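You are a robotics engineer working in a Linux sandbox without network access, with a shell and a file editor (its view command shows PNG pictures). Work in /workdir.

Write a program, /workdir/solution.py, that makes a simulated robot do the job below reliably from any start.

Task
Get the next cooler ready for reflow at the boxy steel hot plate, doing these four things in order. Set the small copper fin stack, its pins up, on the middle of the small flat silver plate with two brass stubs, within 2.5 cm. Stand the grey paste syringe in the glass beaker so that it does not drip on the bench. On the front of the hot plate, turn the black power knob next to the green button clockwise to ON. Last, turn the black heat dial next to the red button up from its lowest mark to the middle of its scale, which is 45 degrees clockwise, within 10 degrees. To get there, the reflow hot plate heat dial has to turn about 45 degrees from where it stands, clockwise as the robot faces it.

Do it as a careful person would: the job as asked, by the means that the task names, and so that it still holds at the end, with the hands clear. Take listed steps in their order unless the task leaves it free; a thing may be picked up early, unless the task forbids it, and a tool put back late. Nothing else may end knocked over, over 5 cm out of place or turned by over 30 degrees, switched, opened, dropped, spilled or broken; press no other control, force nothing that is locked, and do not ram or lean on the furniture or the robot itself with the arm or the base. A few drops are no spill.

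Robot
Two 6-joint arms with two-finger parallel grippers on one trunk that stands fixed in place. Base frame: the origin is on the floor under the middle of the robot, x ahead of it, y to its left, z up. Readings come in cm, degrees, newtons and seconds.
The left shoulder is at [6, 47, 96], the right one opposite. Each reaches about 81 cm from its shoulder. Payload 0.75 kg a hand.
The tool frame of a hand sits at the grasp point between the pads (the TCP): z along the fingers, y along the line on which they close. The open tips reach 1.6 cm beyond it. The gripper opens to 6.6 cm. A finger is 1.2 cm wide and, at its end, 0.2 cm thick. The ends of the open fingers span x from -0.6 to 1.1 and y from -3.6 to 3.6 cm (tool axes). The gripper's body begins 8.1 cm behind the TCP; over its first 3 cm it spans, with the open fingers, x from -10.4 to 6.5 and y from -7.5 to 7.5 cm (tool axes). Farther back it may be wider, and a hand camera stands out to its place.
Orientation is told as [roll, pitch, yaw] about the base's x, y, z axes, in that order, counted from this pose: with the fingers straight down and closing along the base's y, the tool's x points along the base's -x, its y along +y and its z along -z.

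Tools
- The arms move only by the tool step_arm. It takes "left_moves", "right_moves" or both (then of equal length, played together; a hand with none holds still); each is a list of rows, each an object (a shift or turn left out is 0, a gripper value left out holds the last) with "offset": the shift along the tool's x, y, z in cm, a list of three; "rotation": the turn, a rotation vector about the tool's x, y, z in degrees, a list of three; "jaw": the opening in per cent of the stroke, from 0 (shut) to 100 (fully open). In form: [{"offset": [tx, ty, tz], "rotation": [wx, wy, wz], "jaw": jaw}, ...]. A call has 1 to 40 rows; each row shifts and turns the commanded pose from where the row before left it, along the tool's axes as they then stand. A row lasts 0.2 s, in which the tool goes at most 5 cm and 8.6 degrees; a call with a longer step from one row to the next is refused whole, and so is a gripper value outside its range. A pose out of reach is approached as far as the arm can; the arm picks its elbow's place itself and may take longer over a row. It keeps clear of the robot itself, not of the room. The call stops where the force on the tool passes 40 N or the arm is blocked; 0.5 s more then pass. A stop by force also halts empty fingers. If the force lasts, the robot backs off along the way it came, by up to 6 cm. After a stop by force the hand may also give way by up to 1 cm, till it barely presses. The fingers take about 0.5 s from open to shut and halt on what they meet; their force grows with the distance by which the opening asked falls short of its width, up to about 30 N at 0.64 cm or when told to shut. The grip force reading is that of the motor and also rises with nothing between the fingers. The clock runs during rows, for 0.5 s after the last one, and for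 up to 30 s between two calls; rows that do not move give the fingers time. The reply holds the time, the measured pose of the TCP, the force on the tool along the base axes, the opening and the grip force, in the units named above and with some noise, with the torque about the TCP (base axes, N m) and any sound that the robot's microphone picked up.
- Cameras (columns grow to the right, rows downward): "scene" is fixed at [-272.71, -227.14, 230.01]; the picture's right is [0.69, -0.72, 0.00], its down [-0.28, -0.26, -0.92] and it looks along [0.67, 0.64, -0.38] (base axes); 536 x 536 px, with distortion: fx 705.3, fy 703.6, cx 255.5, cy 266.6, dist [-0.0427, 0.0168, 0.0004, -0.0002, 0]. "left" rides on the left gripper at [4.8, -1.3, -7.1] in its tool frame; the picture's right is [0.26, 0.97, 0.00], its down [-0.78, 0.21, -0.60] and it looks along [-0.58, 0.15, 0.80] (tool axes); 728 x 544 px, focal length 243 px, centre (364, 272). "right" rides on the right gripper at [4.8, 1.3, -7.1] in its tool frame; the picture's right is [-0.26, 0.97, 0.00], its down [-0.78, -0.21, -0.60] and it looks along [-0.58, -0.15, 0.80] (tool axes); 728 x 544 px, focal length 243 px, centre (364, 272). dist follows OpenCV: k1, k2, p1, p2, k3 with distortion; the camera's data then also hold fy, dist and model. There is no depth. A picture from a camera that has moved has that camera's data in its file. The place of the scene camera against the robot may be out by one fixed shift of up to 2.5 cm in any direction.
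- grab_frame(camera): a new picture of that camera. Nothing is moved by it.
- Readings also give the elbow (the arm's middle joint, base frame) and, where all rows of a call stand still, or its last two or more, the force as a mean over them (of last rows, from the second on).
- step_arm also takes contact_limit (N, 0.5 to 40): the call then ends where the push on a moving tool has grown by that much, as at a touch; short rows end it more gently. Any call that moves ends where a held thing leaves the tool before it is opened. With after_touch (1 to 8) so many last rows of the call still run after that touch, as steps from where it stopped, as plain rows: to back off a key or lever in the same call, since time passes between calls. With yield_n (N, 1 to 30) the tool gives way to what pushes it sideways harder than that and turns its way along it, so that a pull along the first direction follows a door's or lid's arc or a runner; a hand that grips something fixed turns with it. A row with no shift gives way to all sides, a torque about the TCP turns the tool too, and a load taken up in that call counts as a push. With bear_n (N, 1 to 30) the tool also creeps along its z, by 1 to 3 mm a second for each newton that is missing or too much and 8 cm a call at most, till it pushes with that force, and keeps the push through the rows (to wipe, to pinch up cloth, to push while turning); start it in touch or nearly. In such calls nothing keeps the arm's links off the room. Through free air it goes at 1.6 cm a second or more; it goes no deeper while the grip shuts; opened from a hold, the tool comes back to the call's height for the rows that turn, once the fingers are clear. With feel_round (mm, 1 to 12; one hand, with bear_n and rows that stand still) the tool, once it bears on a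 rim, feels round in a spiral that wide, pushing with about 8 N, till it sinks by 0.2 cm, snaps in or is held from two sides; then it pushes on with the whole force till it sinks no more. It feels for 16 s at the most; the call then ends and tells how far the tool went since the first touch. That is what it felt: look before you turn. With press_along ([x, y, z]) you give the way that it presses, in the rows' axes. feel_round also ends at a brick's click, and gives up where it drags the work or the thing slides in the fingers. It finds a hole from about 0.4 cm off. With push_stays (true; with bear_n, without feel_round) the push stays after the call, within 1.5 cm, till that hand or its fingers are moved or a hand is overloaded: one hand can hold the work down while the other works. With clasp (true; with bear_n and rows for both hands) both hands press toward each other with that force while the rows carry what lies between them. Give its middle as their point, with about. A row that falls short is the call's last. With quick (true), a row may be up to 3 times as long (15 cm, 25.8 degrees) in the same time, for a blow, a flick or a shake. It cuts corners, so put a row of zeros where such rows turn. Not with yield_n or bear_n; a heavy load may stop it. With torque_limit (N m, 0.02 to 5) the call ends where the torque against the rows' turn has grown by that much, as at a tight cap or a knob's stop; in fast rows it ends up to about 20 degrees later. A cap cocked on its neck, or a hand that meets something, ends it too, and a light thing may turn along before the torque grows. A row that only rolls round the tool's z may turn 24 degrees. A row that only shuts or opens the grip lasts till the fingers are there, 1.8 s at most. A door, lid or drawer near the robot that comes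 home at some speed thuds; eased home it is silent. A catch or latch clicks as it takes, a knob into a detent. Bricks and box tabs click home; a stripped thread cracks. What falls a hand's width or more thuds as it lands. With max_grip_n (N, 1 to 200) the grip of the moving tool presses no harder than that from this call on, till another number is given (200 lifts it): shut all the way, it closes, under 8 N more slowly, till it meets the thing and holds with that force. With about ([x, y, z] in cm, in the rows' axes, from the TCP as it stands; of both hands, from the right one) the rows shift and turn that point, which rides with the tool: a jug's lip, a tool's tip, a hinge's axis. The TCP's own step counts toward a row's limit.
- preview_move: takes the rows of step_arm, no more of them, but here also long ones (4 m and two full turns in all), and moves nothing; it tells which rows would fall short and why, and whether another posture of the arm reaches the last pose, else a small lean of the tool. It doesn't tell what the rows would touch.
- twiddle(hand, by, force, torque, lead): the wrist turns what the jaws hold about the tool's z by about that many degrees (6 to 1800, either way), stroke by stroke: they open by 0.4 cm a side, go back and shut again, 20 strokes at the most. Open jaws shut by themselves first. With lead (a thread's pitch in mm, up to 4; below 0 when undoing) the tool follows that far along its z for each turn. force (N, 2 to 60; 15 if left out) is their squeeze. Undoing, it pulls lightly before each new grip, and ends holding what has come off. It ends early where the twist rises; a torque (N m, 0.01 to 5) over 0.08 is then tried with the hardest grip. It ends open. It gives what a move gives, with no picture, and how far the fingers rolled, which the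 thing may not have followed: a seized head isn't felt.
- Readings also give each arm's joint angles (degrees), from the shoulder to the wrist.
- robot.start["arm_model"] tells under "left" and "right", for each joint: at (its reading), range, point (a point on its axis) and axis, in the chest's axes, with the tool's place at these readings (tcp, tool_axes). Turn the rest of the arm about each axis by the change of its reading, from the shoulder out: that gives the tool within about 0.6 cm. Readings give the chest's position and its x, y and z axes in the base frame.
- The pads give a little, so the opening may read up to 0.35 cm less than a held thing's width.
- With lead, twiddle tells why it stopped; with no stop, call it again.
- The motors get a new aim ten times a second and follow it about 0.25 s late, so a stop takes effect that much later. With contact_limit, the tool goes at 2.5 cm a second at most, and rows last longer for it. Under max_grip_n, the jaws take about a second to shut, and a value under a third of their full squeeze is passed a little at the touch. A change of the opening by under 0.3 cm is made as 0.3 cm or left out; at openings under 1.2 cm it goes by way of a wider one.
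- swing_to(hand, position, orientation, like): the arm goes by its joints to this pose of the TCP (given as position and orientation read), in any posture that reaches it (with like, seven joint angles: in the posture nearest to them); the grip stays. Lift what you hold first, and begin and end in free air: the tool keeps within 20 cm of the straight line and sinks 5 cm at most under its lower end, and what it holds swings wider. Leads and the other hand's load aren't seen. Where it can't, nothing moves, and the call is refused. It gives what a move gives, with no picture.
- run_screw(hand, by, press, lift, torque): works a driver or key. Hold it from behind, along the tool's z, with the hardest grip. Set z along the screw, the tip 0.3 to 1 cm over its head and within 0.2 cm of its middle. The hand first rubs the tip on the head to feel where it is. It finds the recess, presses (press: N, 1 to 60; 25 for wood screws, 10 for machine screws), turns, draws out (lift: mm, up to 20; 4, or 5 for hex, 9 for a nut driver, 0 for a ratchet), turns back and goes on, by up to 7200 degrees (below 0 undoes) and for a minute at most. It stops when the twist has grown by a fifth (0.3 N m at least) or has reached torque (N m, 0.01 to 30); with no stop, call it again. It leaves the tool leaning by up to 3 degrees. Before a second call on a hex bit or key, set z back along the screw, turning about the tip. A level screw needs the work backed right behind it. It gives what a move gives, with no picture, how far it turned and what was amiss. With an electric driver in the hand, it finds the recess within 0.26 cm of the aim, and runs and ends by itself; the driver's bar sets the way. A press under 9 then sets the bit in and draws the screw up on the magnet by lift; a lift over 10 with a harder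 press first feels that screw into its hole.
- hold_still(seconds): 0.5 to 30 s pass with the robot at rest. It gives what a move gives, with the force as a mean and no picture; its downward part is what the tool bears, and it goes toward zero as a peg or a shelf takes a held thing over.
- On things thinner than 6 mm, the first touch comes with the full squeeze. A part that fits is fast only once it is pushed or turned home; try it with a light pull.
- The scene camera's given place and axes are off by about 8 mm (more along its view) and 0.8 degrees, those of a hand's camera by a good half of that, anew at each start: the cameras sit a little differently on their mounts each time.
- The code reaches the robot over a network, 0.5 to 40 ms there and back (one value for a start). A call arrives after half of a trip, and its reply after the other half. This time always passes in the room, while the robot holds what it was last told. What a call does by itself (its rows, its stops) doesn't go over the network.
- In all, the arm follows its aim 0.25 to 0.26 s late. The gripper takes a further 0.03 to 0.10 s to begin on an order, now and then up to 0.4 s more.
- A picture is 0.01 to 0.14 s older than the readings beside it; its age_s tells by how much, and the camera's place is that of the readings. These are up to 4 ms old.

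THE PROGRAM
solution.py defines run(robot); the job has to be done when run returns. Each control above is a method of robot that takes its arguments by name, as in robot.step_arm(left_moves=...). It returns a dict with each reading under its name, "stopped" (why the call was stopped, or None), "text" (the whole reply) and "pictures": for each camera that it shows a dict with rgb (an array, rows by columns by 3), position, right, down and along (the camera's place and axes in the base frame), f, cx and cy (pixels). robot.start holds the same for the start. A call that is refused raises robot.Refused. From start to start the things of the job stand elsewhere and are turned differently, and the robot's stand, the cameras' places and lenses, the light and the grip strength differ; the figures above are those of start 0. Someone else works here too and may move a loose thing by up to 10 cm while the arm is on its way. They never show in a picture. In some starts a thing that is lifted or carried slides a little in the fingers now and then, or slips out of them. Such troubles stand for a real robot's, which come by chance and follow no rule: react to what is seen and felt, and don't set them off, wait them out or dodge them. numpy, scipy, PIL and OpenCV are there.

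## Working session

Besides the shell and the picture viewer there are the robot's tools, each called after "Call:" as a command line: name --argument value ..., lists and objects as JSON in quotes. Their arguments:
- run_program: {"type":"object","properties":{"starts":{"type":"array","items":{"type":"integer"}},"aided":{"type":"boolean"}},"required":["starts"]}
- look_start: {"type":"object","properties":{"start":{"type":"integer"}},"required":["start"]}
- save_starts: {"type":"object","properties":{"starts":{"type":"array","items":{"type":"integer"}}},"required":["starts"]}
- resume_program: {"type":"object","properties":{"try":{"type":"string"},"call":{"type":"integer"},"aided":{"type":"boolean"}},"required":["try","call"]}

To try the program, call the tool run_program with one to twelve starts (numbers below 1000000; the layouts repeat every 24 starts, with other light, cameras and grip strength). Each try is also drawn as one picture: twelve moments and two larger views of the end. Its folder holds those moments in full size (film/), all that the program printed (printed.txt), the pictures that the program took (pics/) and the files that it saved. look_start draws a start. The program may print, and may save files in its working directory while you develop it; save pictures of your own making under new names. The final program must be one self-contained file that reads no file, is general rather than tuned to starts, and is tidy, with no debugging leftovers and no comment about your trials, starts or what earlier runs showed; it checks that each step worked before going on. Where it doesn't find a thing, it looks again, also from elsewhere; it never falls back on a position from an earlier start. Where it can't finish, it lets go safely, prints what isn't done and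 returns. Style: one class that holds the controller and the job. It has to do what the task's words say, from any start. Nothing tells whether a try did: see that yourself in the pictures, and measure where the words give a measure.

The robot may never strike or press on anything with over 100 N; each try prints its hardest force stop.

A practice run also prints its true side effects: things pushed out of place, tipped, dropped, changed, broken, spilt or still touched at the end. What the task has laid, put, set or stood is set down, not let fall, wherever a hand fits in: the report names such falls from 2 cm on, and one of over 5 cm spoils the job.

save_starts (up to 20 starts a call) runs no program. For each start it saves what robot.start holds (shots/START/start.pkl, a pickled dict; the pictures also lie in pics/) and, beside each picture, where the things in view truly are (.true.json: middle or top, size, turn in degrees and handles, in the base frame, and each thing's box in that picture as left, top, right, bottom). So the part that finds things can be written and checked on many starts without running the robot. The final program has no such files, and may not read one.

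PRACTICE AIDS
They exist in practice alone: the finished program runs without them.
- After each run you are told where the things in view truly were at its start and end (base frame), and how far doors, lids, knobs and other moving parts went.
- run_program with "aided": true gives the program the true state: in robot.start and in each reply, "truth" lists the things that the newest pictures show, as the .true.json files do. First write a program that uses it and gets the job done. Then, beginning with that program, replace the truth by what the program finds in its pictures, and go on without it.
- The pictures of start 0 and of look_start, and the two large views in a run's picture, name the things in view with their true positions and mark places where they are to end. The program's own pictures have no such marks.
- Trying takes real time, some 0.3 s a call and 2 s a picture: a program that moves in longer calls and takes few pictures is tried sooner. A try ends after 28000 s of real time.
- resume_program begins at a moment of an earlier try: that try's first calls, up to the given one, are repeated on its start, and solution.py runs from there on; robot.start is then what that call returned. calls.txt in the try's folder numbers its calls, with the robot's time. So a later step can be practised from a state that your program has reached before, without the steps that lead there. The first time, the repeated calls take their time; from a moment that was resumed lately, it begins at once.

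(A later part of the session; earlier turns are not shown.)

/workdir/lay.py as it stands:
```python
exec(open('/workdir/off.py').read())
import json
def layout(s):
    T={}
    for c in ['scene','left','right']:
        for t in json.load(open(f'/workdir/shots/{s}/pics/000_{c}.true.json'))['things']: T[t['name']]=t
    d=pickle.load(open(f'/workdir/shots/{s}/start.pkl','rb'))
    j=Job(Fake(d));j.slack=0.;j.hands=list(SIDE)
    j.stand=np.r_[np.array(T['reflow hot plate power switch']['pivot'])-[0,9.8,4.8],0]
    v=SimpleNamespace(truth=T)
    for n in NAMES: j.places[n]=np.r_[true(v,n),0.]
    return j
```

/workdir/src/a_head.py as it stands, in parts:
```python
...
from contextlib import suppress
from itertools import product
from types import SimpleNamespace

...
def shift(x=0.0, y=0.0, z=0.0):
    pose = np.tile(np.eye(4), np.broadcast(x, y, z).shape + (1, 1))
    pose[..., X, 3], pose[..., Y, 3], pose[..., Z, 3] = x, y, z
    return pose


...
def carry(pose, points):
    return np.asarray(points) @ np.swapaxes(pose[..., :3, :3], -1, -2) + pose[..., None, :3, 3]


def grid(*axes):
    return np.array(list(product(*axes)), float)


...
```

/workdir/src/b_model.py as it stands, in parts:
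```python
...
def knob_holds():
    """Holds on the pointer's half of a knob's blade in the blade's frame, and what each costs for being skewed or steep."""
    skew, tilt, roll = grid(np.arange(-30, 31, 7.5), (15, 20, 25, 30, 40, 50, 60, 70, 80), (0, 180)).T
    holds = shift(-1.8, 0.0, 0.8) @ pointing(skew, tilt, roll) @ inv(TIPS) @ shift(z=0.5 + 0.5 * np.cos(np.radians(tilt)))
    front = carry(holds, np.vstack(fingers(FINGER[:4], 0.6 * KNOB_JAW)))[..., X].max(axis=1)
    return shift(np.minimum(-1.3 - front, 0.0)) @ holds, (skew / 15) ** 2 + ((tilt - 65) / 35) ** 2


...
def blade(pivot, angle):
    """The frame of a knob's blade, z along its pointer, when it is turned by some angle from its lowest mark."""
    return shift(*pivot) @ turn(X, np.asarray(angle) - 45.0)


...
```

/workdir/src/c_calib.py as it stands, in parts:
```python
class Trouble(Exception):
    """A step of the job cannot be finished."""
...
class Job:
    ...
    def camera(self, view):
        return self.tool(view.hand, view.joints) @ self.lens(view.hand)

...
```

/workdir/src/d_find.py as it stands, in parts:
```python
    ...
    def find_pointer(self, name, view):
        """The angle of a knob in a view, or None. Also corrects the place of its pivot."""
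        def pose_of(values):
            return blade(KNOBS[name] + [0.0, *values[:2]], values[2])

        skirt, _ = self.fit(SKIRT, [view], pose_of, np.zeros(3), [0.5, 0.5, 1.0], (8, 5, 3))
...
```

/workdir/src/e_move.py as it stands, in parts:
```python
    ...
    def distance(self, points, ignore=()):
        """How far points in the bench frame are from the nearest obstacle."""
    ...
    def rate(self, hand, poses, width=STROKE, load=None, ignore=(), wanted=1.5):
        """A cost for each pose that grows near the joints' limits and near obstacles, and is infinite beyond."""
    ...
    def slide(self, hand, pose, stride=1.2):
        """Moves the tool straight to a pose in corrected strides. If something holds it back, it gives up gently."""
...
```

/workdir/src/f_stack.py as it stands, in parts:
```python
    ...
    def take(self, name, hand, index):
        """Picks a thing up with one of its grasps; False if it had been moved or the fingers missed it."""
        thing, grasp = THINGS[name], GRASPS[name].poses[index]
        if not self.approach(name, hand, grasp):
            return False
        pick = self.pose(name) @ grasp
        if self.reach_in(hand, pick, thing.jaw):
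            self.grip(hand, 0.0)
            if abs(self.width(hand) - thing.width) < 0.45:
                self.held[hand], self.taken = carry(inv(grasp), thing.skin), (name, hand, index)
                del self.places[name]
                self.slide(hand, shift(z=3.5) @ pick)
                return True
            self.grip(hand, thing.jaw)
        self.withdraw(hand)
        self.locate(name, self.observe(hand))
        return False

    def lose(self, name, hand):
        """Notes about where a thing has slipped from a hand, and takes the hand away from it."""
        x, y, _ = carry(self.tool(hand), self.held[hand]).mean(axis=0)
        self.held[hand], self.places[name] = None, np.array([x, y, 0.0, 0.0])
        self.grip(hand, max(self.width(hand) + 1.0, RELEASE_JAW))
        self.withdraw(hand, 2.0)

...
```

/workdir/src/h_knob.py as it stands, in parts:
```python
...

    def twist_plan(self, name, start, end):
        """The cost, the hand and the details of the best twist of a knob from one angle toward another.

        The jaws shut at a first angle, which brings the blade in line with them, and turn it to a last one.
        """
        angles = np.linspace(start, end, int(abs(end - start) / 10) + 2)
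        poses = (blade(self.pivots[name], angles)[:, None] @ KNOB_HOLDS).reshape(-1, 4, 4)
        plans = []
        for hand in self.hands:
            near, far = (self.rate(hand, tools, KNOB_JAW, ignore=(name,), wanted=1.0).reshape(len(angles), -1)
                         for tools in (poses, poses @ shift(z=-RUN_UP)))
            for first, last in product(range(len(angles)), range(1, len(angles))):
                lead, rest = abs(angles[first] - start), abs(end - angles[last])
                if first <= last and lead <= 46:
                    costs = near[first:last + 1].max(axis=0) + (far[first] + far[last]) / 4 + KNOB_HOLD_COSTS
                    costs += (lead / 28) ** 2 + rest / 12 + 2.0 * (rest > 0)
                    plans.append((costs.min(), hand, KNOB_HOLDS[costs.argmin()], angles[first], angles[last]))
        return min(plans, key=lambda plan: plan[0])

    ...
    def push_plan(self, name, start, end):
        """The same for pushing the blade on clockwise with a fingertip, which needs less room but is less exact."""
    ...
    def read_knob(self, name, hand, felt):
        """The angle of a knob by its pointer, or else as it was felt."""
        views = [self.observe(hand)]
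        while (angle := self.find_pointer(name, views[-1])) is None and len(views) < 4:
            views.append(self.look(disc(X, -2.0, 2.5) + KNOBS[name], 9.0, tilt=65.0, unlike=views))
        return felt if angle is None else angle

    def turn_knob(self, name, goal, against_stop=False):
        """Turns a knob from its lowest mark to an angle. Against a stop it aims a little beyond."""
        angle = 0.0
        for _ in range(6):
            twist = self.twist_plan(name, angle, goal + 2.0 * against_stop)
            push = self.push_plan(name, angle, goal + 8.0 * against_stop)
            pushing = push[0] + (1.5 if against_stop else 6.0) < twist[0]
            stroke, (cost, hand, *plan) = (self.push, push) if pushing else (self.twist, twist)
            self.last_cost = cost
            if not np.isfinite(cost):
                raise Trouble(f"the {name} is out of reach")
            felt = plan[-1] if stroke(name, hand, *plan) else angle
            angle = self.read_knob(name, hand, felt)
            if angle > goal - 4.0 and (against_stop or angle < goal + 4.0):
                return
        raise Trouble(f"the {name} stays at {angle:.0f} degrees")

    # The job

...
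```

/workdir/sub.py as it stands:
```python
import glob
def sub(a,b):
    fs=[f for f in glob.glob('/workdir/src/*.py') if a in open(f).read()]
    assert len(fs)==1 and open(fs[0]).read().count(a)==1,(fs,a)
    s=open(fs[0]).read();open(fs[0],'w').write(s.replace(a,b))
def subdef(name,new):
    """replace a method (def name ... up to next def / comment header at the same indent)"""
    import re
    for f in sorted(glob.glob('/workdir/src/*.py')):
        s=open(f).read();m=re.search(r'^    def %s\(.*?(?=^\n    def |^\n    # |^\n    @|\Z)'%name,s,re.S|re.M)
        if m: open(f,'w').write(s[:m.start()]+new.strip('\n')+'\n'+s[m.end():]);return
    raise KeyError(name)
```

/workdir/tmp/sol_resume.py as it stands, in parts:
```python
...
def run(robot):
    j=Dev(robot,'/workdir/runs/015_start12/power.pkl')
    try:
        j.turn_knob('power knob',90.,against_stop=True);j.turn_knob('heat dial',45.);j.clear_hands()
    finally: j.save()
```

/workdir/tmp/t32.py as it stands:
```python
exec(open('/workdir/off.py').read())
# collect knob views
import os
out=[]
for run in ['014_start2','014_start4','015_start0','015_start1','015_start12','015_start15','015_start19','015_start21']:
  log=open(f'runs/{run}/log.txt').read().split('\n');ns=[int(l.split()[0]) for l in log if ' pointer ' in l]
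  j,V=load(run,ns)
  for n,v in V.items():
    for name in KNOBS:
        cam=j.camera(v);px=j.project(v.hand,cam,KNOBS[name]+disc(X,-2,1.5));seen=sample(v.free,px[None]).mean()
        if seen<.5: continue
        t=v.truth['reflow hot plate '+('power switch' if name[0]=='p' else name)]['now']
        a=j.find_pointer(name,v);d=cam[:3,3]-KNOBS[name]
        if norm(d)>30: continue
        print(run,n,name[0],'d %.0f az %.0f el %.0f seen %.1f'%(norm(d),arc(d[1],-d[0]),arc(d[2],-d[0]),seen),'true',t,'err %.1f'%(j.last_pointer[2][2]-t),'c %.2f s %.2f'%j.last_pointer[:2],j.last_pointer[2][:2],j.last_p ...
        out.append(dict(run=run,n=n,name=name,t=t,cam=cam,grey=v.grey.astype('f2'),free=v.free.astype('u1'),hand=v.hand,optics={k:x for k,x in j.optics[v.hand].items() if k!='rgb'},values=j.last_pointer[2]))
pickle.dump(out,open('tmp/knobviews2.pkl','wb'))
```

View /workdir/tmp/a.png

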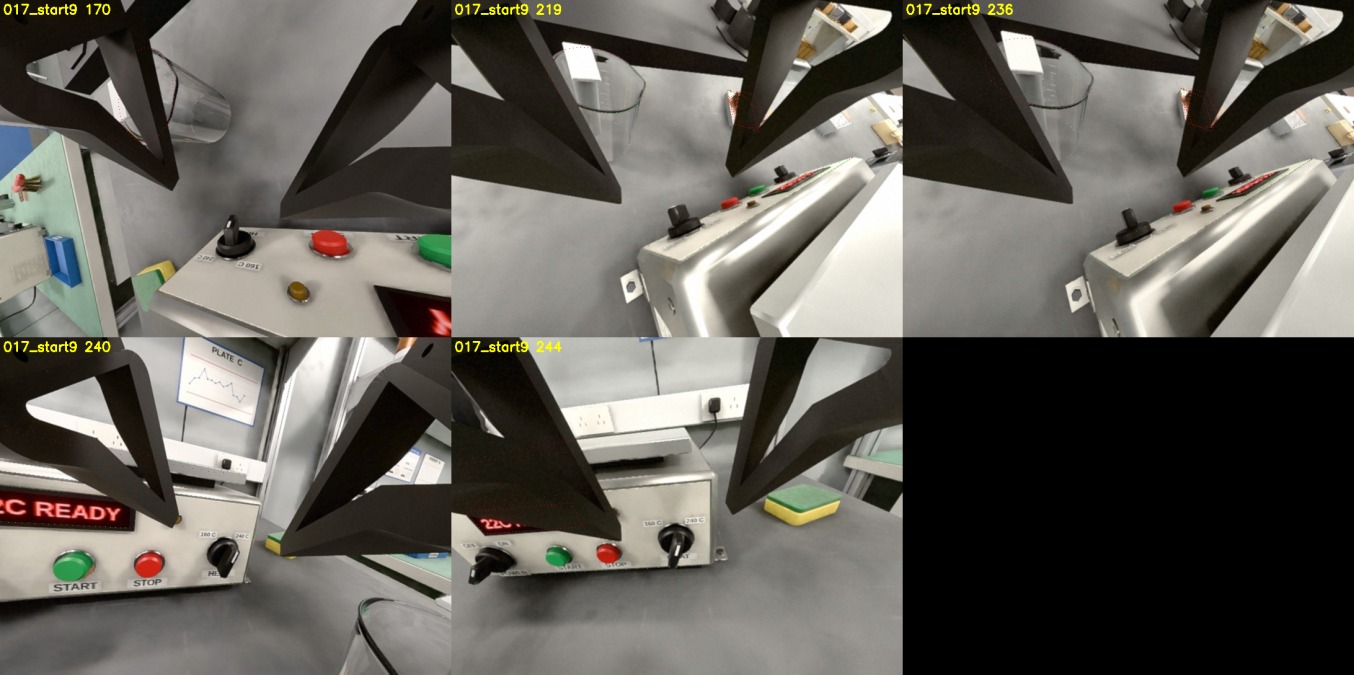

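```bash
cd /workdir && python3 - <<'E'
from sub import *
sub("            return blade(KNOBS[name] + [0.0, *values[:2]], values[2])\n","            return blade(KNOBS[name] + across @ values[:2], values[2])\n")
sub('''        def pose_of(values):
            return blade(''','''        across = self.camera(view)[:3, :2]

        def pose_of(values):
            return blade(''')
sub("(skew / 15) ** 2 + ((tilt - 65) / 35) ** 2\n","(skew / 15) ** 2 + ((tilt - 65) / 35) ** 2 + roll / 180\n")
subdef('twist_plan','''
    def twist_plan(self, name, start, end, pushing):
        """The first twist of the best series that takes a knob from one angle to another, with the series' cost.

        In a twist the jaws shut at a first angle, which brings the blade in line with them, and turn it to a
        last one. The series may end in a push, which costs so much more.
        """
        angles = np.linspace(start, end, int(abs(end - start) / 10) + 2)
        poses = (blade(self.pivots[name], angles)[:, None] @ KNOB_HOLDS).reshape(-1, 4, 4)
        twists = []
        for hand in self.hands:
            near, far = (self.rate(hand, tools, KNOB_JAW, ignore=(name,), wanted=1.0).reshape(len(angles), -1)
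                         for tools in (poses, poses @ shift(z=-RUN_UP)))
            for first, last in combinations_with_replacement(range(len(angles)), 2):
                costs = near[first:last + 1].max(axis=0) + (far[first] + far[last]) / 4 + KNOB_HOLD_COSTS
                twists.append((costs.min() + 1.5, hand, costs.argmin(), first, last))
        onward = np.zeros(len(angles))
        for here in reversed(range(len(angles) - 1)):
            leads = abs(angles - angles[here])
            cost, hand, hold, first, last = min((cost + (leads[first] / 25) ** 2 + onward[last], hand, hold, first, last)
                                                for cost, hand, hold, first, last in twists
                                                if first >= here and last > here and leads[first] < 39)
            onward[here] = min(cost, pushing + 1.0 + leads[-1] / 15)
        return cost, hand, KNOB_HOLDS[hold], angles[first], angles[last]
''')
sub("from itertools import product\n","from itertools import combinations_with_replacement, product\n")
subdef('turn_knob','''
    def turn_knob(self, name, goal, against_stop=False):
        """Turns a knob from its lowest mark to an angle. Against a stop it aims a little beyond, and may well push."""
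        angle = 0.0
        beyond, pushing, low, high = (2.0, 4.0, -4.0, np.inf) if against_stop else (0.0, 20.0, -5.5, 5.5)
        for _ in range(6):
            twist = self.twist_plan(name, angle, goal + beyond, pushing)
            push = self.push_plan(name, angle, goal + 4 * beyond)
            stroke, (cost, hand, *plan) = (self.push, push) if push[0] + pushing < twist[0] else (self.twist, twist)
            self.last_cost = cost
            if not np.isfinite(cost):
                raise Trouble(f"the {name} is out of reach")
            felt = plan[-1] if stroke(name, hand, *plan) else angle
            angle = self.read_knob(name, hand, felt)
            if low < angle - goal < high:
                return
        raise Trouble(f"the {name} stays at {angle:.0f} degrees")
''')
sub('''                self.slide(hand, shift(z=3.5) @ pick)
                return True
''','''                self.lift(hand, pick)
                return True
''')
sub('''    def lose(self, name, hand):''','''    def lift(self, hand, pose):
        """Raises a load; what lies partly under the hot plate's front is first drawn out."""
        backs = np.arange(0.0, 5.0, 0.75)
        columns = shift(-backs[:, None], 0.0, np.linspace(1.0, 3.5, 4)) @ pose
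        gaps = self.distance(carry(columns, self.held[hand]), ("bench",)).min(axis=(1, 2))
        back = backs[np.argmax(np.minimum(gaps, 0.7) - 0.05 * backs)]
        if back:
            self.slide(hand, shift(-back, 0.0, 0.5) @ pose)
        self.slide(hand, shift(-back, 0.0, 3.5) @ pose)

    def lose(self, name, hand):''')
E
cat > tmp/t25.py <<'E'
exec(open('/workdir/lay.py').read())
G=grid(np.arange(-30, 31, 7.5), (15, 20, 25, 30, 40, 50, 60, 70, 80), (0, 180))
for s in map(int,sys.argv[1:]):
    j=layout(s);t=time.time();j.places[STACK]=j.places[PLATE]+[0,0,0,1.4];out=[];j.flange=np.r_[j.places[BEAKER][:2]+[-1.5,-1.5],10.7]
    del j.places[SYRINGE]
    for name,end,st,pen in (('power knob',90,1,4),('heat dial',45,0,20)):
        a=0
        for k in range(5):
            p,q=j.twist_plan(name,a,end+2*st,pen),j.push_plan(name,a,end+8*st);tw=p[0]<=q[0]+pen;c,h,hold,f,b=p if tw else q
            out.append(f'{G[abs(KNOB_HOLDS-hold).sum((1,2)).argmin()].astype(int) if tw else "PUSH"} {h[0]} {f:.0f}->{b:.0f} ({p[0]:.1f}/{q[0]+pen:.1f})');a=b
            if a>=end-4: break
        out.append('|')
    print(s,*out,'%.0f s'%(time.time()-t),flush=True)
E
python3 tmp/t25.py $(seq 0 23); python3 tmp/t32.py | awk '{print $1,$2,$3,$7,$9,$15,$17,$19,$NF}' | awk '$6>1.6||$6<-1.6||$9=="False"'
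```

```text
0 [15 70  0] r 18->55 (8.0/11.7) [-7 60  0] r 64->92 (3.7/7.8) | [-7 50  0] r 9->45 (2.1/23.3) | 3 s
1 [-7 60  0] l 28->46 (11.3/12.4) [-22  80   0] l 83->92 (7.2/8.6) | [ 0 70  0] r 9->45 (2.0/23.0) | 2 s
2 [ 7 60  0] r 18->55 (6.0/10.8) [-15  60   0] r 55->92 (3.6/6.9) | [-7 50  0] r 0->45 (1.9/23.2) | 4 s
3 [ 7 60  0] l 18->92 (3.4/10.8) | [ 0 70  0] r 9->45 (2.0/23.0) | 3 s
4 [ 7 50  0] l 28->92 (3.7/10.8) | [-7 30  0] l 9->9 (11.0/24.5) [15 25  0] r 45->45 (7.7/23.9) | 6 s
5 [ 7 60  0] l 9->37 (4.3/10.6) [-7 70  0] l 37->92 (2.3/8.1) | [ 0 50  0] r 0->45 (1.8/23.2) | 5 s
6 [ 0 60  0] l 28->92 (5.1/10.8) | [ 7 50  0] r 18->45 (2.6/23.2) | 2 s
7 [ 7 50  0] l 18->55 (10.6/11.0) PUSH l 25->98 (7.5/7.0) | [ 0 70  0] r 9->45 (1.8/23.0) | 4 s
8 [ 0 40  0] l 18->92 (4.5/11.7) | [ 0 30  0] l 18->45 (3.1/23.4) | 4 s
9 [ 7 50  0] l 28->92 (3.7/10.8) | [-30  50   0] l 36->45 (9.9/24.5) | 6 s
10 [-7 60  0] l 18->46 (7.3/11.2) [-7 60  0] r 64->92 (3.8/8.0) | [ 0 50  0] r 0->45 (1.8/23.3) | 5 s
11 [ 7 60  0] l 9->55 (5.0/10.8) [-7 70  0] l 64->92 (2.7/6.9) | [ 0 50  0] r 0->45 (1.7/23.1) | 8 s
12 [ 0 50  0] l 18->64 (10.3/11.4) PUSH l 34->98 (8.8/6.4) | [ 0 60  0] r 0->45 (1.5/23.0) | 12 s
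13 [-7 70  0] l 28->92 (3.6/10.6) | [ 0 25  0] r 27->45 (5.0/27.0) | 8 s
14 [ 0 60  0] l 18->55 (4.4/10.6) [-7 70  0] l 55->92 (2.3/6.9) | [ 0 50  0] r 0->45 (1.7/23.4) | 12 s
15 [15 70  0] r 18->55 (8.0/11.7) [-7 60  0] r 64->92 (3.7/7.8) | [ 0 40  0] r 9->45 (2.2/23.4) | 7 s
16 [ 0 60  0] l 18->74 (5.4/10.8) [-7 70  0] l 74->92 (2.3/5.7) | [ 0 50  0] r 0->45 (1.7/23.1) | 11 s
17 [15 70  0] r 28->55 (7.6/12.5) [-7 60  0] r 74->92 (3.1/7.4) | [ 0 70  0] r 0->45 (1.5/23.0) | 8 s
18 [-7 60  0] l 28->92 (4.8/10.8) | [ 0 60  0] r 0->45 (1.5/23.0) | 9 s
19 [ 0 60  0] l 18->64 (8.0/11.2) [ 0 60  0] r 83->92 (4.0/6.5) | [ 0 50  0] r 9->45 (1.9/23.2) | 9 s
20 [ 7 50  0] l 18->55 (9.6/11.3) [-22  60   0] l 64->92 (6.4/7.0) | [ 7 50  0] r 18->45 (3.0/23.9) | 8 s
21 [-7 60  0] l 18->46 (7.6/12.5) [-7 60  0] r 64->92 (3.8/8.0) | [  7  25 180] r 18->45 (6.7/29.4) | 9 s
22 [ 7 60  0] l 18->92 (3.5/10.8) | [-7 70  0] l 18->45 (3.3/23.4) | 7 s
23 [-7 60  0] l 37->92 (5.0/10.8) | [ 0 60  0] r 9->45 (2.2/23.2) | 6 s
014_start2 181 p 28 53 -1.7 1.24 0.45 True
014_start4 192 p -62 48 0.3 0.73 0.30 False
015_start12 128 p 2 24 2.1 0.99 0.65 True
015_start12 194 p 63 35 -11.3 0.09 0.40 False
015_start12 197 p 79 39 -32.0 -0.01 0.10 False
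015_start15 211 p 3 22 -2.2 0.94 0.65 True
015_start15 236 p 1 22 -1.9 0.88 0.70 True
015_start21 220 p -62 50 -98.9 0.00 0.00 False
```

Call:
run_program --starts '[13,14,16,17,18,20,22,23,33,28]' --aided true

```text
start 13: the program ran to its end; ended at 344 s after 164 calls; force stops 0; side effects: none; picture: runs/018_start13/film.png
truly, at the start (base frame, cm): pasted fin stack middle [50.3, 0.3, 86.1], turned 153.0 degrees; dull cold plate middle [41.0, 17.5, 85.7], turned -104.0 degrees; paste syringe middle [39.0, 3.3, 85.9], turned -85.0 degrees; glass beaker middle [42.3, -14.5, 89.7], turned -104.0 degrees; reflow hot plate power switch middle [56.8, 4.8, 89.8], turned to 0.0 degrees (shut 0.0, open 90.0); reflow hot plate heat dial middle [56.8, -15.8, 91.0], turned to 0.0 degrees (shut 0.0, open 90.0); reflow hot plate stop button middle [57.3, -8.4, 89.8], slid to -0.0 (shut 0.0, open 0.4); reflow hot plate start button middle [57.3, -2.8, 89.8], slid to -0.0 (shut 0.0, open 0.4); contact thermometer middle [42.5, -31.8, 86.2], turned 70.0 degrees
truly, at the end (base frame, cm): pasted fin stack middle [41.2, 18.4, 87.5], turned 76.0 degrees; dull cold plate middle [41.0, 17.5, 85.7], turned -104.0 degrees; paste syringe middle [42.2, -14.6, 90.7], turned -110.0 degrees; glass beaker middle [42.1, -14.4, 89.7], turned -105.0 degrees; reflow hot plate power switch middle [56.8, 4.8, 89.8], turned to 90.0 degrees (shut 0.0, open 90.0); reflow hot plate heat dial middle [56.8, -15.8, 91.0], turned to 45.3 degrees (shut 0.0, open 90.0); new filter cartridge middle [45.0, 52.0, 87.0], turned -87.0 degrees; contact thermometer middle [42.5, -31.8, 86.2], turned 70.0 degrees; fume extractor filter door middle [63.2, 49.5, 100.6],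 turned to 0.0 degrees (shut 0.0, open 110.0); fume extractor power switch middle [62.8, 56.0, 91.0], turned to 0.0 degrees (shut 0.0, open 90.0)
truly, parts that move: reflow hot plate power switch turns from 0 (shut) to 90 (open) degrees: 0 at the start, 0 to 90 on the way, 90 at the end; reflow hot plate heat dial turns from 0 (shut) to 90 (open) degrees: 0 at the start, 0 to 45.3 on the way, 45.3 at the end; reflow hot plate stop button slides from 0 (shut) to 4 (open) mm: -0 at the start, -0 to -0 on the way, -0 at the end; reflow hot plate start button slides from 0 (shut) to 4 (open) mm: -0 at the start, -0 to -0 on the way, -0 at the end; fume extractor filter door turns from 0 (shut) to 110 (open) degrees: 0 at the start, 0 to 0 on the way, 0 at the end; fume extractor power switch turns from 0 (shut) to 90 (open) degrees: 0 at the start, 0 to 0 on the way, 0 at the end; soldering bench solder drawer slides from 0 (shut) to 384 (open) mm: 0 at the start, 0 to 0 on the way, 0 at the end
46 plan fin stack left 27 None 0.7
78 stack off by 0.0
78 plan syringe left 84 None 2.9
119 flange [-16.1 -10.4  10.7] 0.64 true [ -15.7   -9.6    5.7 -110.    90. ]
140 twist power knob left 28-92 cost 3.6 -> 90.0 True
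161 twist heat dial right 27-45 cost 4.5 -> 45.3 True
164 real 630 s, cpu 123, clock 344

start 14: the program ran to its end; ended at 443 s after 214 calls; force stops 0; side effects: none; picture: runs/018_start14/film.png
truly, at the start (base frame, cm): pasted fin stack middle [51.8, -12.9, 86.1], turned -69.0 degrees; dull cold plate middle [40.1, 13.7, 85.7], turned -130.0 degrees; paste syringe middle [36.5, -1.1, 85.9], turned -57.0 degrees; glass beaker middle [35.3, -15.7, 89.7], turned -156.0 degrees; force stand middle [-148.1, -17.8, 97.5], turned -90.0 degrees; reflow hot plate power switch middle [56.8, 4.8, 89.8], turned to 0.0 degrees (shut 0.0, open 90.0); reflow hot plate start button middle [57.3, -2.8, 89.8], slid to -0.0 (shut 0.0, open 0.4); contact thermometer middle [42.5, -33.5, 86.2], turned 70.0 degrees
truly, at the end (base frame, cm): pasted fin stack middle [40.9, 14.3, 87.5], turned -130.0 degrees; dull cold plate middle [40.1, 13.7, 85.7], turned -131.0 degrees; paste syringe middle [34.8, -16.3, 90.7], turned 170.0 degrees; glass beaker middle [35.3, -15.7, 89.7], turned -157.0 degrees; force stand middle [-148.1, -17.8, 97.5], turned -90.0 degrees; reflow hot plate power switch middle [56.8, 4.8, 89.8], turned to 90.0 degrees (shut 0.0, open 90.0); contact thermometer middle [42.5, -33.5, 86.2], turned 70.0 degrees; new filter cartridge middle [45.0, 52.0, 87.0], turned -87.0 degrees; fume extractor filter door middle [63.2, 49.5, 100.6], turned to 0.0 degrees (shut 0.0, open 110.0)
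truly, parts that move: reflow hot plate power switch turns from 0 (shut) to 90 (open) degrees: 0 at the start, 0 to 90 on the way, 90 at the end; reflow hot plate start button slides from 0 (shut) to 4 (open) mm: -0 at the start, -0 to -0 on the way, -0 at the end; fume extractor filter door turns from 0 (shut) to 110 (open) degrees: 0 at the start, 0 to 0 on the way, 0 at the end; fume extractor power switch turns from 0 (shut) to 90 (open) degrees: 0 at the start, 0 to 0 on the way, 0 at the end; reflow hot plate heat dial turns from 0 (shut) to 90 (open) degrees: 0 at the start, 0 to 45.3 on the way, 45.3 at the end; reflow hot plate stop button slides from 0 (shut) to 4 (open) mm: -0 at the start, -0 to -0 on the way, -0 at the end; soldering bench solder drawer slides from 0 (shut) to 384 (open) mm: 0 at the start, 0 to 0 on the way, 0 at the end
46 drag right P[-4.9  4.9  0. ]
59 moved fin stack [-6.4 -7.6  1.1] [-8.4 -5.7  1.1] hand P[-8.4 -5.5  4. ]
69 plan fin stack left 30 None 0.9
107 stack off by 0.2
107 plan syringe right 86 None 3.3
149 flange [-22.1 -11.3  10.7] 0.62 true [-23.1 -11.3   5.7 170.   90. ]
168 twist power knob left 18-55 cost 4.5 -> 55.2 True
188 twist power knob left 57-92 cost 2.2 -> 90.0 True
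211 twist heat dial right 0-45 cost 1.7 -> 45.3 True
214 real 770 s, cpu 170, clock 443

start 16: the program ran to its end; ended at 371 s after 199 calls; force stops 0; side effects: none; picture: runs/018_start16/film.png
truly, at the start (base frame, cm): pasted fin stack middle [48.9, -1.7, 86.1], turned 134.0 degrees; dull cold plate middle [42.8, 12.0, 85.7], turned -147.0 degrees; paste syringe middle [33.3, -6.0, 85.9], turned -174.0 degrees; glass beaker middle [33.6, -19.5, 89.7], turned 112.0 degrees; force stand middle [-148.1, -17.8, 97.5], turned -90.0 degrees; reflow hot plate power switch middle [56.8, 4.8, 89.8], turned to 0.0 degrees (shut 0.0, open 90.0); reflow hot plate heat dial middle [56.8, -15.8, 91.0], turned to 0.0 degrees (shut 0.0, open 90.0); reflow hot plate stop button middle [57.3, -8.4, 89.8], slid to -0.0 (shut 0.0, open 0.4); contact thermometer middle [46.8, -28.6, 86.2], turned 70.0 degrees; reflow hot plate start button middle [57.3, -2.8, 89.8], slid to -0.0 (shut 0.0, open 0.4)
truly, at the end (base frame, cm): pasted fin stack middle [43.6, 12.2, 87.5], turned -148.0 degrees; dull cold plate middle [42.9, 12.0, 85.7], turned -147.0 degrees; paste syringe middle [33.0, -18.9, 90.7], turned 76.0 degrees; glass beaker middle [33.6, -19.5, 89.7], turned 112.0 degrees; force stand middle [-148.1, -17.8, 97.5], turned -90.0 degrees; reflow hot plate power switch middle [56.8, 4.8, 89.8], turned to 90.0 degrees (shut 0.0, open 90.0); new filter cartridge middle [45.0, 52.0, 87.0], turned -87.0 degrees; contact thermometer middle [46.8, -28.6, 86.2], turned 70.0 degrees; fume extractor filter door middle [63.2, 49.5, 100.6], turned to 0.0 degrees (shut 0.0, open 110.0)
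truly, parts that move: reflow hot plate power switch turns from 0 (shut) to 90 (open) degrees: 0 at the start, 0 to 90 on the way, 90 at the end; reflow hot plate heat dial turns from 0 (shut) to 90 (open) degrees: 0 at the start, 0 to 45.3 on the way, 43.2 at the end; reflow hot plate stop button slides from 0 (shut) to 4 (open) mm: -0 at the start, -0 to -0 on the way, -0 at the end; reflow hot plate start button slides from 0 (shut) to 4 (open) mm: -0 at the start, -0 to -0 on the way, -0 at the end; fume extractor filter door turns from 0 (shut) to 110 (open) degrees: 0 at the start, 0 to 0 on the way, 0 at the end; fume extractor power switch turns from 0 (shut) to 90 (open) degrees: 0 at the start, 0 to 0 on the way, 0 at the end; soldering bench solder drawer slides from 0 (shut) to 384 (open) mm: 0 at the start, 0 to 0 on the way, 0 at the end
46 plan fin stack left 27 None 0.6
62 in-hand jump fin stack [-0.1 -0.1 -0.2] [ 0.3 -0.1  0.3] z 6.9
84 find fin stack 1 [ -13.6   17.7 -147.8    1.4] true [ -14.3   17.2    2.5 -148.     0. ] 0.87
84 stack off by 0.3
84 plan syringe right 84 None 2.8
128 flange [-25.5 -14.   10.7] 0.60 true [-24.9 -13.9   5.7  76.   90. ]
150 twist power knob left 18-74 cost 5.5 -> 74.3 True
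173 twist power knob left 76-92 cost 2.2 -> 90.0 True
196 twist heat dial right 0-45 cost 1.7 -> 43.2 True
199 real 673 s, cpu 130, clock 372

start 17: the program ran to its end; ended at 328 s after 190 calls; force stops 0; side effects: none; picture: runs/018_start17/film.png
truly, at the start (base frame, cm): pasted fin stack middle [54.5, -17.6, 86.1], turned 162.0 degrees; dull cold plate middle [46.9, 8.5, 85.7], turned 173.0 degrees; paste syringe middle [36.4, -18.6, 85.9], turned 49.0 degrees; glass beaker middle [40.0, -30.8, 89.7], turned 90.0 degrees; force stand middle [-143.1, -22.8, 97.5], turned -90.0 degrees; reflow hot plate power switch middle [61.8, -0.2, 89.8], turned to 0.0 degrees (shut 0.0, open 90.0); reflow hot plate heat dial middle [61.8, -20.8, 91.0], turned to 0.0 degrees (shut 0.0, open 90.0); new filter cartridge middle [50.0, 47.0, 87.0], turned -87.0 degrees; fume extractor filter door middle [68.2, 44.5, 100.6], turned to 0.0 degrees (shut 0.0, open 110.0); reflow hot plate stop button middle [62.3, -13.4, 89.8], slid to -0.0 (shut 0.0, open 0.4); contact thermometer middle [47.5, -43.2, 86.2], turned 70.0 degrees; reflow hot plate start button middle [62.3, -7.8, 89.8], slid to -0.0 (shut 0.0, open 0.4)
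truly, at the end (base frame, cm): pasted fin stack middle [47.4, 8.0, 87.5], turned -143.0 degrees; dull cold plate middle [46.9, 8.5, 85.7], turned 172.0 degrees; glass beaker middle [40.0, -30.8, 89.7], turned 90.0 degrees; force stand middle [-143.1, -22.8, 97.5], turned -90.0 degrees; reflow hot plate power switch middle [61.8, -0.2, 89.8], turned to 90.0 degrees (shut 0.0, open 90.0); reflow hot plate heat dial middle [61.8, -20.8, 91.0], turned to 45.3 degrees (shut 0.0, open 90.0); contact thermometer middle [47.5, -43.2, 86.2], turned 70.0 degrees; new filter cartridge middle [50.0, 47.0, 87.0], turned -87.0 degrees; fume extractor filter door middle [68.2, 44.5, 100.6], turned to 0.0 degrees (shut 0.0, open 110.0)
truly, parts that move: reflow hot plate power switch turns from 0 (shut) to 90 (open) degrees: 0 at the start, 0 to 90 on the way, 90 at the end; reflow hot plate heat dial turns from 0 (shut) to 90 (open) degrees: 0 at the start, 0 to 45.3 on the way, 45.3 at the end; fume extractor filter door turns from 0 (shut) to 110 (open) degrees: 0 at the start, 0 to 0 on the way, 0 at the end; reflow hot plate stop button slides from 0 (shut) to 4 (open) mm: -0 at the start, -0 to -0 on the way, -0 at the end; reflow hot plate start button slides from 0 (shut) to 4 (open) mm: -0 at the start, -0 to -0 on the way, -0 at the end; soldering bench solder drawer slides from 0 (shut) to 384 (open) mm: 0 at the start, 0 to 0 on the way, 0 at the end; soldering bench fins drawer slides from 0 (shut) to 384 (open) mm: 0 at the start, 0 to 0 on the way, 0 at the end
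46 plan fin stack right 33 None 2.3
82 stack off by 0.5
82 plan syringe right 253 None 4.8
123 flange [-21.9 -22.4  10.7] 0.66 true [-22.2 -20.7   5.7 138.   70. ]
142 twist power knob right 28-55 cost 7.7 -> 52.2 True
164 twist power knob right 68-92 cost 3.4 -> 90.0 True
187 twist heat dial right 0-45 cost 1.5 -> 45.3 True
190 real 594 s, cpu 113, clock 328

start 18: the program ran to its end; ended at 470 s after 245 calls; force stops 0; side effects: none; picture: runs/018_start18/film.png
truly, at the start (base frame, cm): pasted fin stack middle [54.2, 1.7, 86.1], turned -69.0 degrees; dull cold plate middle [39.1, 8.9, 85.7], turned 19.0 degrees; paste syringe middle [43.7, -5.6, 85.9], turned 139.0 degrees; glass beaker middle [34.1, -25.6, 89.7], turned 103.0 degrees; force stand middle [-148.1, -17.8, 97.5], turned -90.0 degrees; reflow hot plate power switch middle [56.8, 4.8, 89.8], turned to 0.0 degrees (shut 0.0, open 90.0); reflow hot plate heat dial middle [56.8, -15.8, 91.0], turned to 0.0 degrees (shut 0.0, open 90.0); contact thermometer middle [50.1, -28.6, 86.2], turned 70.0 degrees; reflow hot plate stop button middle [57.4, -8.4, 89.8], slid to -0.0 (shut 0.0, open 0.4); reflow hot plate start button middle [57.4, -2.7, 89.8], slid to -0.0 (shut 0.0, open 0.4)
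truly, at the end (base frame, cm): pasted fin stack middle [38.7, 8.6, 87.5], turned 18.0 degrees; dull cold plate middle [39.1, 8.9, 85.7], turned 19.0 degrees; paste syringe middle [34.1, -24.6, 90.7], turned -89.0 degrees; glass beaker middle [34.1, -25.5, 89.7], turned 103.0 degrees; force stand middle [-148.1, -17.8, 97.5], turned -90.0 degrees; reflow hot plate power switch middle [56.8, 4.8, 89.8], turned to 90.0 degrees (shut 0.0, open 90.0); reflow hot plate heat dial middle [56.8, -15.8, 91.0], turned to 45.4 degrees (shut 0.0, open 90.0); new filter cartridge middle [45.0, 52.0, 87.0], turned -87.0 degrees; contact thermometer middle [50.1, -28.6, 86.2], turned 70.0 degrees; fume extractor filter door middle [63.2, 49.5, 100.6], turned to 0.0 degrees (shut 0.0, open 110.0)
truly, parts that move: reflow hot plate power switch turns from 0 (shut) to 90 (open) degrees: 0 at the start, 0 to 90 on the way, 90 at the end; reflow hot plate heat dial turns from 0 (shut) to 90 (open) degrees: 0 at the start, 0 to 45.4 on the way, 45.4 at the end; reflow hot plate stop button slides from 0 (shut) to 4 (open) mm: -0 at the start, -0 to -0 on the way, -0 at the end; reflow hot plate start button slides from 0 (shut) to 4 (open) mm: -0 at the start, -0 to -0 on the way, -0 at the end; fume extractor filter door turns from 0 (shut) to 110 (open) degrees: 0 at the start, 0 to 0 on the way, 0 at the end; fume extractor power switch turns from 0 (shut) to 90 (open) degrees: 0 at the start, 0 to 0 on the way, 0 at the end; soldering bench solder drawer slides from 0 (shut) to 384 (open) mm: 0 at the start, 0 to 0 on the way, 0 at the end
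46 drag left P[-7.  0.  0.]
68 plan fin stack left 27 None 0.4
83 in-hand jump fin stack [ 0.  -0.1 -0.1] [2.5 0.2 3.4] z 6.6
83 STOP stopped in row 1 (left hand): the held thing left  P[-10.5   6.9   6.6]
83 SLIP fin stack P[-10.5   6.9   6.6]
90 fell to [-10.5   7.4   1.1 -63.    0. ]
97 plan fin stack left 9 None 0.4
112 in-hand jump fin stack [-0.  -0.1 -0. ] [ 0.2 -0.3  1. ] z 6.4
132 stack off by 0.5
132 plan syringe right 57 None 3.4
176 flange [-24.9 -18.   10.7] 0.47 true [-23.8 -19.6   5.7 -89.   71. ]
197 twist power knob left 9-46 cost 5.5 -> 43.4 True
220 twist power knob left 50-92 cost 3.3 -> 90.0 True
242 twist heat dial right 0-45 cost 1.5 -> 45.4 True
245 real 762 s, cpu 163, clock 470

start 20: the program ran to its end; ended at 370 s after 189 calls; force stops 0; side effects: none; picture: runs/018_start20/film.png
truly, at the start (base frame, cm): pasted fin stack middle [55.8, -3.5, 86.1], turned 108.0 degrees; dull cold plate middle [53.4, 12.0, 85.7], turned 129.0 degrees; paste syringe middle [41.4, 4.5, 85.9], turned -47.0 degrees; glass beaker middle [42.0, -13.7, 89.7], turned 81.0 degrees; force stand middle [-143.1, -12.8, 97.5], turned -90.0 degrees; reflow hot plate power switch middle [61.8, 9.8, 89.8], turned to 0.0 degrees (shut 0.0, open 90.0); reflow hot plate heat dial middle [61.8, -10.8, 91.0], turned to 0.0 degrees (shut 0.0, open 90.0); reflow hot plate start button middle [62.3, 2.3, 89.8], slid to -0.0 (shut 0.0, open 0.4); contact thermometer middle [47.5, -33.7, 86.2], turned 70.0 degrees; reflow hot plate stop button middle [62.4, -3.4, 89.8], slid to -0.0 (shut 0.0, open 0.4)
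truly, at the end (base frame, cm): pasted fin stack middle [54.2, 11.3, 87.5], turned 115.0 degrees; dull cold plate middle [53.4, 12.0, 85.7], turned 129.0 degrees; paste syringe middle [42.5, -13.9, 90.7], turned 149.0 degrees; glass beaker middle [41.9, -13.7, 89.7], turned 80.0 degrees; force stand middle [-143.1, -12.8, 97.5], turned -90.0 degrees; reflow hot plate power switch middle [61.8, 9.8, 89.8], turned to 89.3 degrees (shut 0.0, open 90.0); reflow hot plate heat dial middle [61.8, -10.8, 91.0], turned to 44.9 degrees (shut 0.0, open 90.0); contact thermometer middle [47.5, -33.7, 86.2], turned 70.0 degrees; new filter cartridge middle [50.0, 57.0, 87.0], turned -87.0 degrees; fume extractor filter door middle [68.2, 54.5, 100.6], turned to 0.0 degrees (shut 0.0, open 110.0)
truly, parts that move: reflow hot plate power switch turns from 0 (shut) to 90 (open) degrees: 0 at the start, 0 to 90 on the way, 89.3 at the end; reflow hot plate heat dial turns from 0 (shut) to 90 (open) degrees: 0 at the start, 0 to 44.9 on the way, 44.9 at the end; reflow hot plate start button slides from 0 (shut) to 4 (open) mm: -0 at the start, -0 to -0 on the way, -0 at the end; reflow hot plate stop button slides from 0 (shut) to 4 (open) mm: -0 at the start, -0 to -0 on the way, -0 at the end; fume extractor filter door turns from 0 (shut) to 110 (open) degrees: 0 at the start, 0 to 0 on the way, 0 at the end; soldering bench solder drawer slides from 0 (shut) to 384 (open) mm: 0 at the start, 0 to 0 on the way, 0 at the end
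46 plan fin stack left 33 None 3.9
78 stack off by 0.2
78 plan syringe left 280 None 3.8
123 flange [-19.3 -14.8  10.7] 0.61 true [-20.4 -13.9   5.7 149.   70. ]
143 twist power knob left 18-55 cost 9.8 -> 52.5 True
165 twist power knob left 63-92 cost 6.8 -> 89.3 True
186 twist heat dial right 27-45 cost 3.8 -> 44.9 True
189 real 638 s, cpu 129, clock 370

start 22: the program ran to its end; ended at 348 s after 172 calls; force stops 0; side effects: none; picture: runs/018_start22/film.png
truly, at the start (base frame, cm): pasted fin stack middle [55.8, 14.8, 86.1], turned 174.0 degrees; dull cold plate middle [47.5, 28.7, 85.7], turned 74.0 degrees; paste syringe middle [38.6, 11.2, 85.9], turned 84.0 degrees; glass beaker middle [37.4, -11.9, 89.7], turned -171.0 degrees; reflow hot plate power switch middle [61.8, 19.8, 89.8], turned to 0.0 degrees (shut 0.0, open 90.0); reflow hot plate heat dial middle [61.8, -0.8, 91.0], turned to 0.0 degrees (shut 0.0, open 90.0); reflow hot plate start button middle [62.3, 12.2, 89.8], slid to -0.0 (shut 0.0, open 0.4); reflow hot plate stop button middle [62.3, 6.6, 89.8], slid to -0.0 (shut 0.0, open 0.4)
truly, at the end (base frame, cm): pasted fin stack middle [46.9, 28.0, 87.5], turned 74.0 degrees; dull cold plate middle [47.6, 28.7, 85.7], turned 74.0 degrees; paste syringe middle [37.4, -11.4, 90.7], turned -165.0 degrees; glass beaker middle [37.3, -11.5, 89.7], turned -170.0 degrees; reflow hot plate power switch middle [61.8, 19.8, 89.8], turned to 90.0 degrees (shut 0.0, open 90.0); reflow hot plate heat dial middle [61.8, -0.8, 91.0], turned to 46.9 degrees (shut 0.0, open 90.0); new filter cartridge middle [50.0, 67.0, 87.0], turned -87.0 degrees
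truly, parts that move: reflow hot plate power switch turns from 0 (shut) to 90 (open) degrees: 0 at the start, 0 to 90 on the way, 90 at the end; reflow hot plate heat dial turns from 0 (shut) to 90 (open) degrees: 0 at the start, 0 to 46.9 on the way, 46.9 at the end; reflow hot plate start button slides from 0 (shut) to 4 (open) mm: -0 at the start, -0 to -0 on the way, -0 at the end; reflow hot plate stop button slides from 0 (shut) to 4 (open) mm: -0 at the start, -0 to -0 on the way, -0 at the end; fume extractor filter door turns from 0 (shut) to 110 (open) degrees: 0 at the start, 0 to 0 on the way, 0 at the end; fume extractor power switch turns from 0 (shut) to 90 (open) degrees: 0 at the start, 0 to 0 on the way, 0 at the end; soldering bench solder drawer slides from 0 (shut) to 384 (open) mm: 0 at the start, 0 to 0 on the way, 0 at the end
46 plan fin stack left 0 None 0.3
72 in-hand jump fin stack [-0.2 -0.1  0.4] [-0.1 -0.1 -0.2] z 3.4
82 stack off by 0.5
82 plan syringe left 84 None 2.8
114 moved beaker [-25.5 -21.9   4.7] [-25.6 -21.5   4.7] hand P[-25.7 -20.3  12. ]
125 flange [-25.1 -20.8  10.7] 0.73 true [ -25.5  -21.4    5.7 -165.    90. ]
145 twist power knob left 18-92 cost 3.5 -> 90.0 True
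169 twist heat dial left 18-45 cost 3.8 -> 46.9 True
172 real 638 s, cpu 125, clock 348

start 23: the program ran to its end; ended at 157 s after 58 calls; force stops 0; side effects: none; picture: runs/018_start23/film.png
truly, at the start (base frame, cm): pasted fin stack middle [50.1, -5.8, 86.1], turned 43.0 degrees; dull cold plate middle [55.1, 17.3, 85.7], turned -27.0 degrees; paste syringe middle [36.8, -2.9, 85.9], turned 36.0 degrees; glass beaker middle [40.0, -17.6, 89.7], turned 90.0 degrees; reflow hot plate power switch middle [61.8, 9.8, 89.8], turned to 0.0 degrees (shut 0.0, open 90.0); reflow hot plate heat dial middle [61.8, -10.8, 91.0], turned to 0.0 degrees (shut 0.0, open 90.0); contact thermometer middle [47.5, -30.0, 86.2], turned 70.0 degrees; reflow hot plate stop button middle [62.3, -3.4, 89.8], slid to -0.0 (shut 0.0, open 0.4); reflow hot plate start button middle [62.3, 2.2, 89.8], slid to -0.0 (shut 0.0, open 0.4)
truly, at the end (base frame, cm): pasted fin stack middle [51.9, -13.3, 86.1], turned 41.0 degrees; dull cold plate middle [55.1, 17.3, 85.7], turned -27.0 degrees; paste syringe middle [36.8, -2.9, 85.9], turned 36.0 degrees; glass beaker middle [40.0, -17.6, 89.7], turned 90.0 degrees; reflow hot plate power switch middle [61.8, 9.8, 89.8], turned to 0.0 degrees (shut 0.0, open 90.0); reflow hot plate heat dial middle [61.8, -10.8, 91.0], turned to 0.0 degrees (shut 0.0, open 90.0); contact thermometer middle [47.5, -30.0, 86.2], turned 70.0 degrees; new filter cartridge middle [50.0, 57.0, 87.0], turned -87.0 degrees; fume extractor filter door middle [68.2, 54.5, 100.6], turned to 0.0 degrees (shut 0.0, open 110.0)
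truly, parts that move: reflow hot plate power switch turns from 0 (shut) to 90 (open) degrees: 0 at the start, 0 to 0 on the way, 0 at the end; reflow hot plate heat dial turns from 0 (shut) to 90 (open) degrees: 0 at the start, 0 to 0 on the way, 0 at the end; reflow hot plate stop button slides from 0 (shut) to 4 (open) mm: -0 at the start, -0 to -0 on the way, -0 at the end; reflow hot plate start button slides from 0 (shut) to 4 (open) mm: -0 at the start, -0 to -0 on the way, -0 at the end; fume extractor filter door turns from 0 (shut) to 110 (open) degrees: 0 at the start, 0 to 0 on the way, 0 at the end; soldering bench solder drawer slides from 0 (shut) to 384 (open) mm: 0 at the start, 0 to 0 on the way, 0 at the end
46 plan fin stack right 6 P[-16.  -6.   0.] 5.9
49 moved fin stack [-12.7  -6.3   1.2] [-11.  -13.3   1.1] hand P[-14.   -7.1   7.9]
Stopped: the fin stack cannot be brought to its place. Not done: set the fin stack on the plate; stand the syringe in the beaker; turn the power on; turn the heat dial to the middle of its scale.
58 real 375 s, cpu 78, clock 157

start 33: the program ran to its end; ended at 348 s after 179 calls; force stops 1, the hardest at 40 N; side effects: none; picture: runs/018_start33/film.png
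truly, at the start (base frame, cm): pasted fin stack middle [54.3, 9.9, 86.1], turned -179.0 degrees; dull cold plate middle [40.1, 20.4, 85.7], turned 157.0 degrees; paste syringe middle [37.3, 12.2, 85.9], turned 5.0 degrees; glass beaker middle [43.4, -9.5, 89.7], turned -94.0 degrees; reflow hot plate power switch middle [56.8, 14.8, 89.8], turned to 0.0 degrees (shut 0.0, open 90.0); reflow hot plate heat dial middle [56.8, -5.8, 91.0], turned to 0.0 degrees (shut 0.0, open 90.0); contact thermometer middle [42.5, -26.5, 86.2], turned 70.0 degrees; reflow hot plate start button middle [57.3, 7.2, 89.8], slid to -0.0 (shut 0.0, open 0.4); reflow hot plate stop button middle [57.3, 1.6, 89.8], slid to -0.0 (shut 0.0, open 0.4)
truly, at the end (base frame, cm): pasted fin stack middle [41.0, 19.9, 87.5], turned 172.0 degrees; dull cold plate middle [40.1, 20.4, 85.7], turned 157.0 degrees; paste syringe middle [44.0, -10.5, 90.7], turned 91.0 degrees; glass beaker middle [43.4, -9.5, 89.7], turned -94.0 degrees; reflow hot plate power switch middle [56.8, 14.8, 89.8], turned to 90.0 degrees (shut 0.0, open 90.0); reflow hot plate heat dial middle [56.8, -5.8, 91.0], turned to 42.3 degrees (shut 0.0, open 90.0); contact thermometer middle [42.5, -26.5, 86.2], turned 70.0 degrees; new filter cartridge middle [45.0, 62.0, 87.0], turned -87.0 degrees; fume extractor filter door middle [63.2, 59.5, 100.6], turned to 0.0 degrees (shut 0.0, open 110.0)
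truly, parts that move: reflow hot plate power switch turns from 0 (shut) to 90 (open) degrees: 0 at the start, 0 to 90 on the way, 90 at the end; reflow hot plate heat dial turns from 0 (shut) to 90 (open) degrees: 0 at the start, 0 to 44.3 on the way, 42.3 at the end; reflow hot plate start button slides from 0 (shut) to 4 (open) mm: -0 at the start, -0 to -0 on the way, -0 at the end; reflow hot plate stop button slides from 0 (shut) to 4 (open) mm: -0 at the start, -0 to -0 on the way, -0 at the end; fume extractor filter door turns from 0 (shut) to 110 (open) degrees: 0 at the start, 0 to 0 on the way, 0 at the end; soldering bench solder drawer slides from 0 (shut) to 384 (open) mm: 0 at the start, 0 to 0 on the way, 0 at the end
46 plan fin stack left 30 None 2.0
86 stack off by 0.2
86 plan syringe left 56 None 2.8
132 flange [-13.7 -16.8  10.7] 0.48 true [-13.9 -15.5   5.7  91.   73. ]
154 twist power knob left 28-92 cost 3.7 -> 90.0 True
166 STOP stopped in row 1 (left hand): the force on the too P[ -3.4 -10.4   7.5]
176 twist heat dial left 36-45 cost 9.6 -> 42.3 True
179 real 615 s, cpu 122, clock 348

start 28: the program ran to its end; ended at 408 s after 195 calls; force stops 0; side effects: none; picture: runs/018_start28/film.png
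truly, at the start (base frame, cm): pasted fin stack middle [53.9, 0.1, 86.1], turned 15.0 degrees; dull cold plate middle [38.3, 13.7, 85.7], turned -132.0 degrees; paste syringe middle [37.4, -3.3, 85.9], turned -79.0 degrees; glass beaker middle [45.0, -9.6, 89.7], turned 90.0 degrees; reflow hot plate power switch middle [56.8, 14.8, 89.8], turned to 0.0 degrees (shut 0.0, open 90.0); reflow hot plate heat dial middle [56.8, -5.8, 91.0], turned to 0.0 degrees (shut 0.0, open 90.0); reflow hot plate start button middle [57.3, 7.2, 89.8], slid to -0.0 (shut 0.0, open 0.4); contact thermometer middle [42.5, -26.5, 86.2], turned 70.0 degrees; reflow hot plate stop button middle [57.3, 1.6, 89.8], slid to -0.0 (shut 0.0, open 0.4)
truly, at the end (base frame, cm): pasted fin stack middle [38.9, 14.3, 87.5], turned 48.0 degrees; dull cold plate middle [38.3, 13.7, 85.7], turned -132.0 degrees; paste syringe middle [53.0, -14.0, 90.7], turned 148.0 degrees; glass beaker middle [52.5, -13.8, 89.7], turned 91.0 degrees; reflow hot plate power switch middle [56.8, 14.8, 89.8], turned to 90.0 degrees (shut 0.0, open 90.0); reflow hot plate heat dial middle [56.8, -5.8, 91.0], turned to 45.3 degrees (shut 0.0, open 90.0); contact thermometer middle [42.5, -26.5, 86.2], turned 70.0 degrees; new filter cartridge middle [45.0, 62.0, 87.0], turned -87.0 degrees; fume extractor filter door middle [63.2, 59.5, 100.6], turned to 0.0 degrees (shut 0.0, open 110.0)
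truly, parts that move: reflow hot plate power switch turns from 0 (shut) to 90 (open) degrees: 0 at the start, 0 to 90 on the way, 90 at the end; reflow hot plate heat dial turns from 0 (shut) to 90 (open) degrees: 0 at the start, 0 to 45.3 on the way, 45.3 at the end; reflow hot plate start button slides from 0 (shut) to 4 (open) mm: -0 at the start, -0 to -0 on the way, -0 at the end; reflow hot plate stop button slides from 0 (shut) to 4 (open) mm: -0 at the start, -0 to -0 on the way, -0 at the end; fume extractor filter door turns from 0 (shut) to 110 (open) degrees: 0 at the start, 0 to 0 on the way, 0 at the end; soldering bench solder drawer slides from 0 (shut) to 384 (open) mm: 0 at the start, 0 to 0 on the way, 0 at the end
46 drag left P[-6.7  6.7  0. ]
70 plan fin stack left 18 None 0.1
101 stack off by 0.1
101 plan syringe right 58 None 3.4
103 moved beaker [-12.9 -14.6   4.7] [ -5.5 -18.7   4.7] hand P[-23.   -4.8   7.6]
148 flange [ -3.3 -19.4  10.7] 0.86 true [ -4.9 -19.    5.7 148.   70. ]
169 twist power knob left 28-92 cost 3.7 -> 90.0 True
192 twist heat dial right 18-45 cost 3.5 -> 45.3 True
195 real 707 s, cpu 158, clock 408
```

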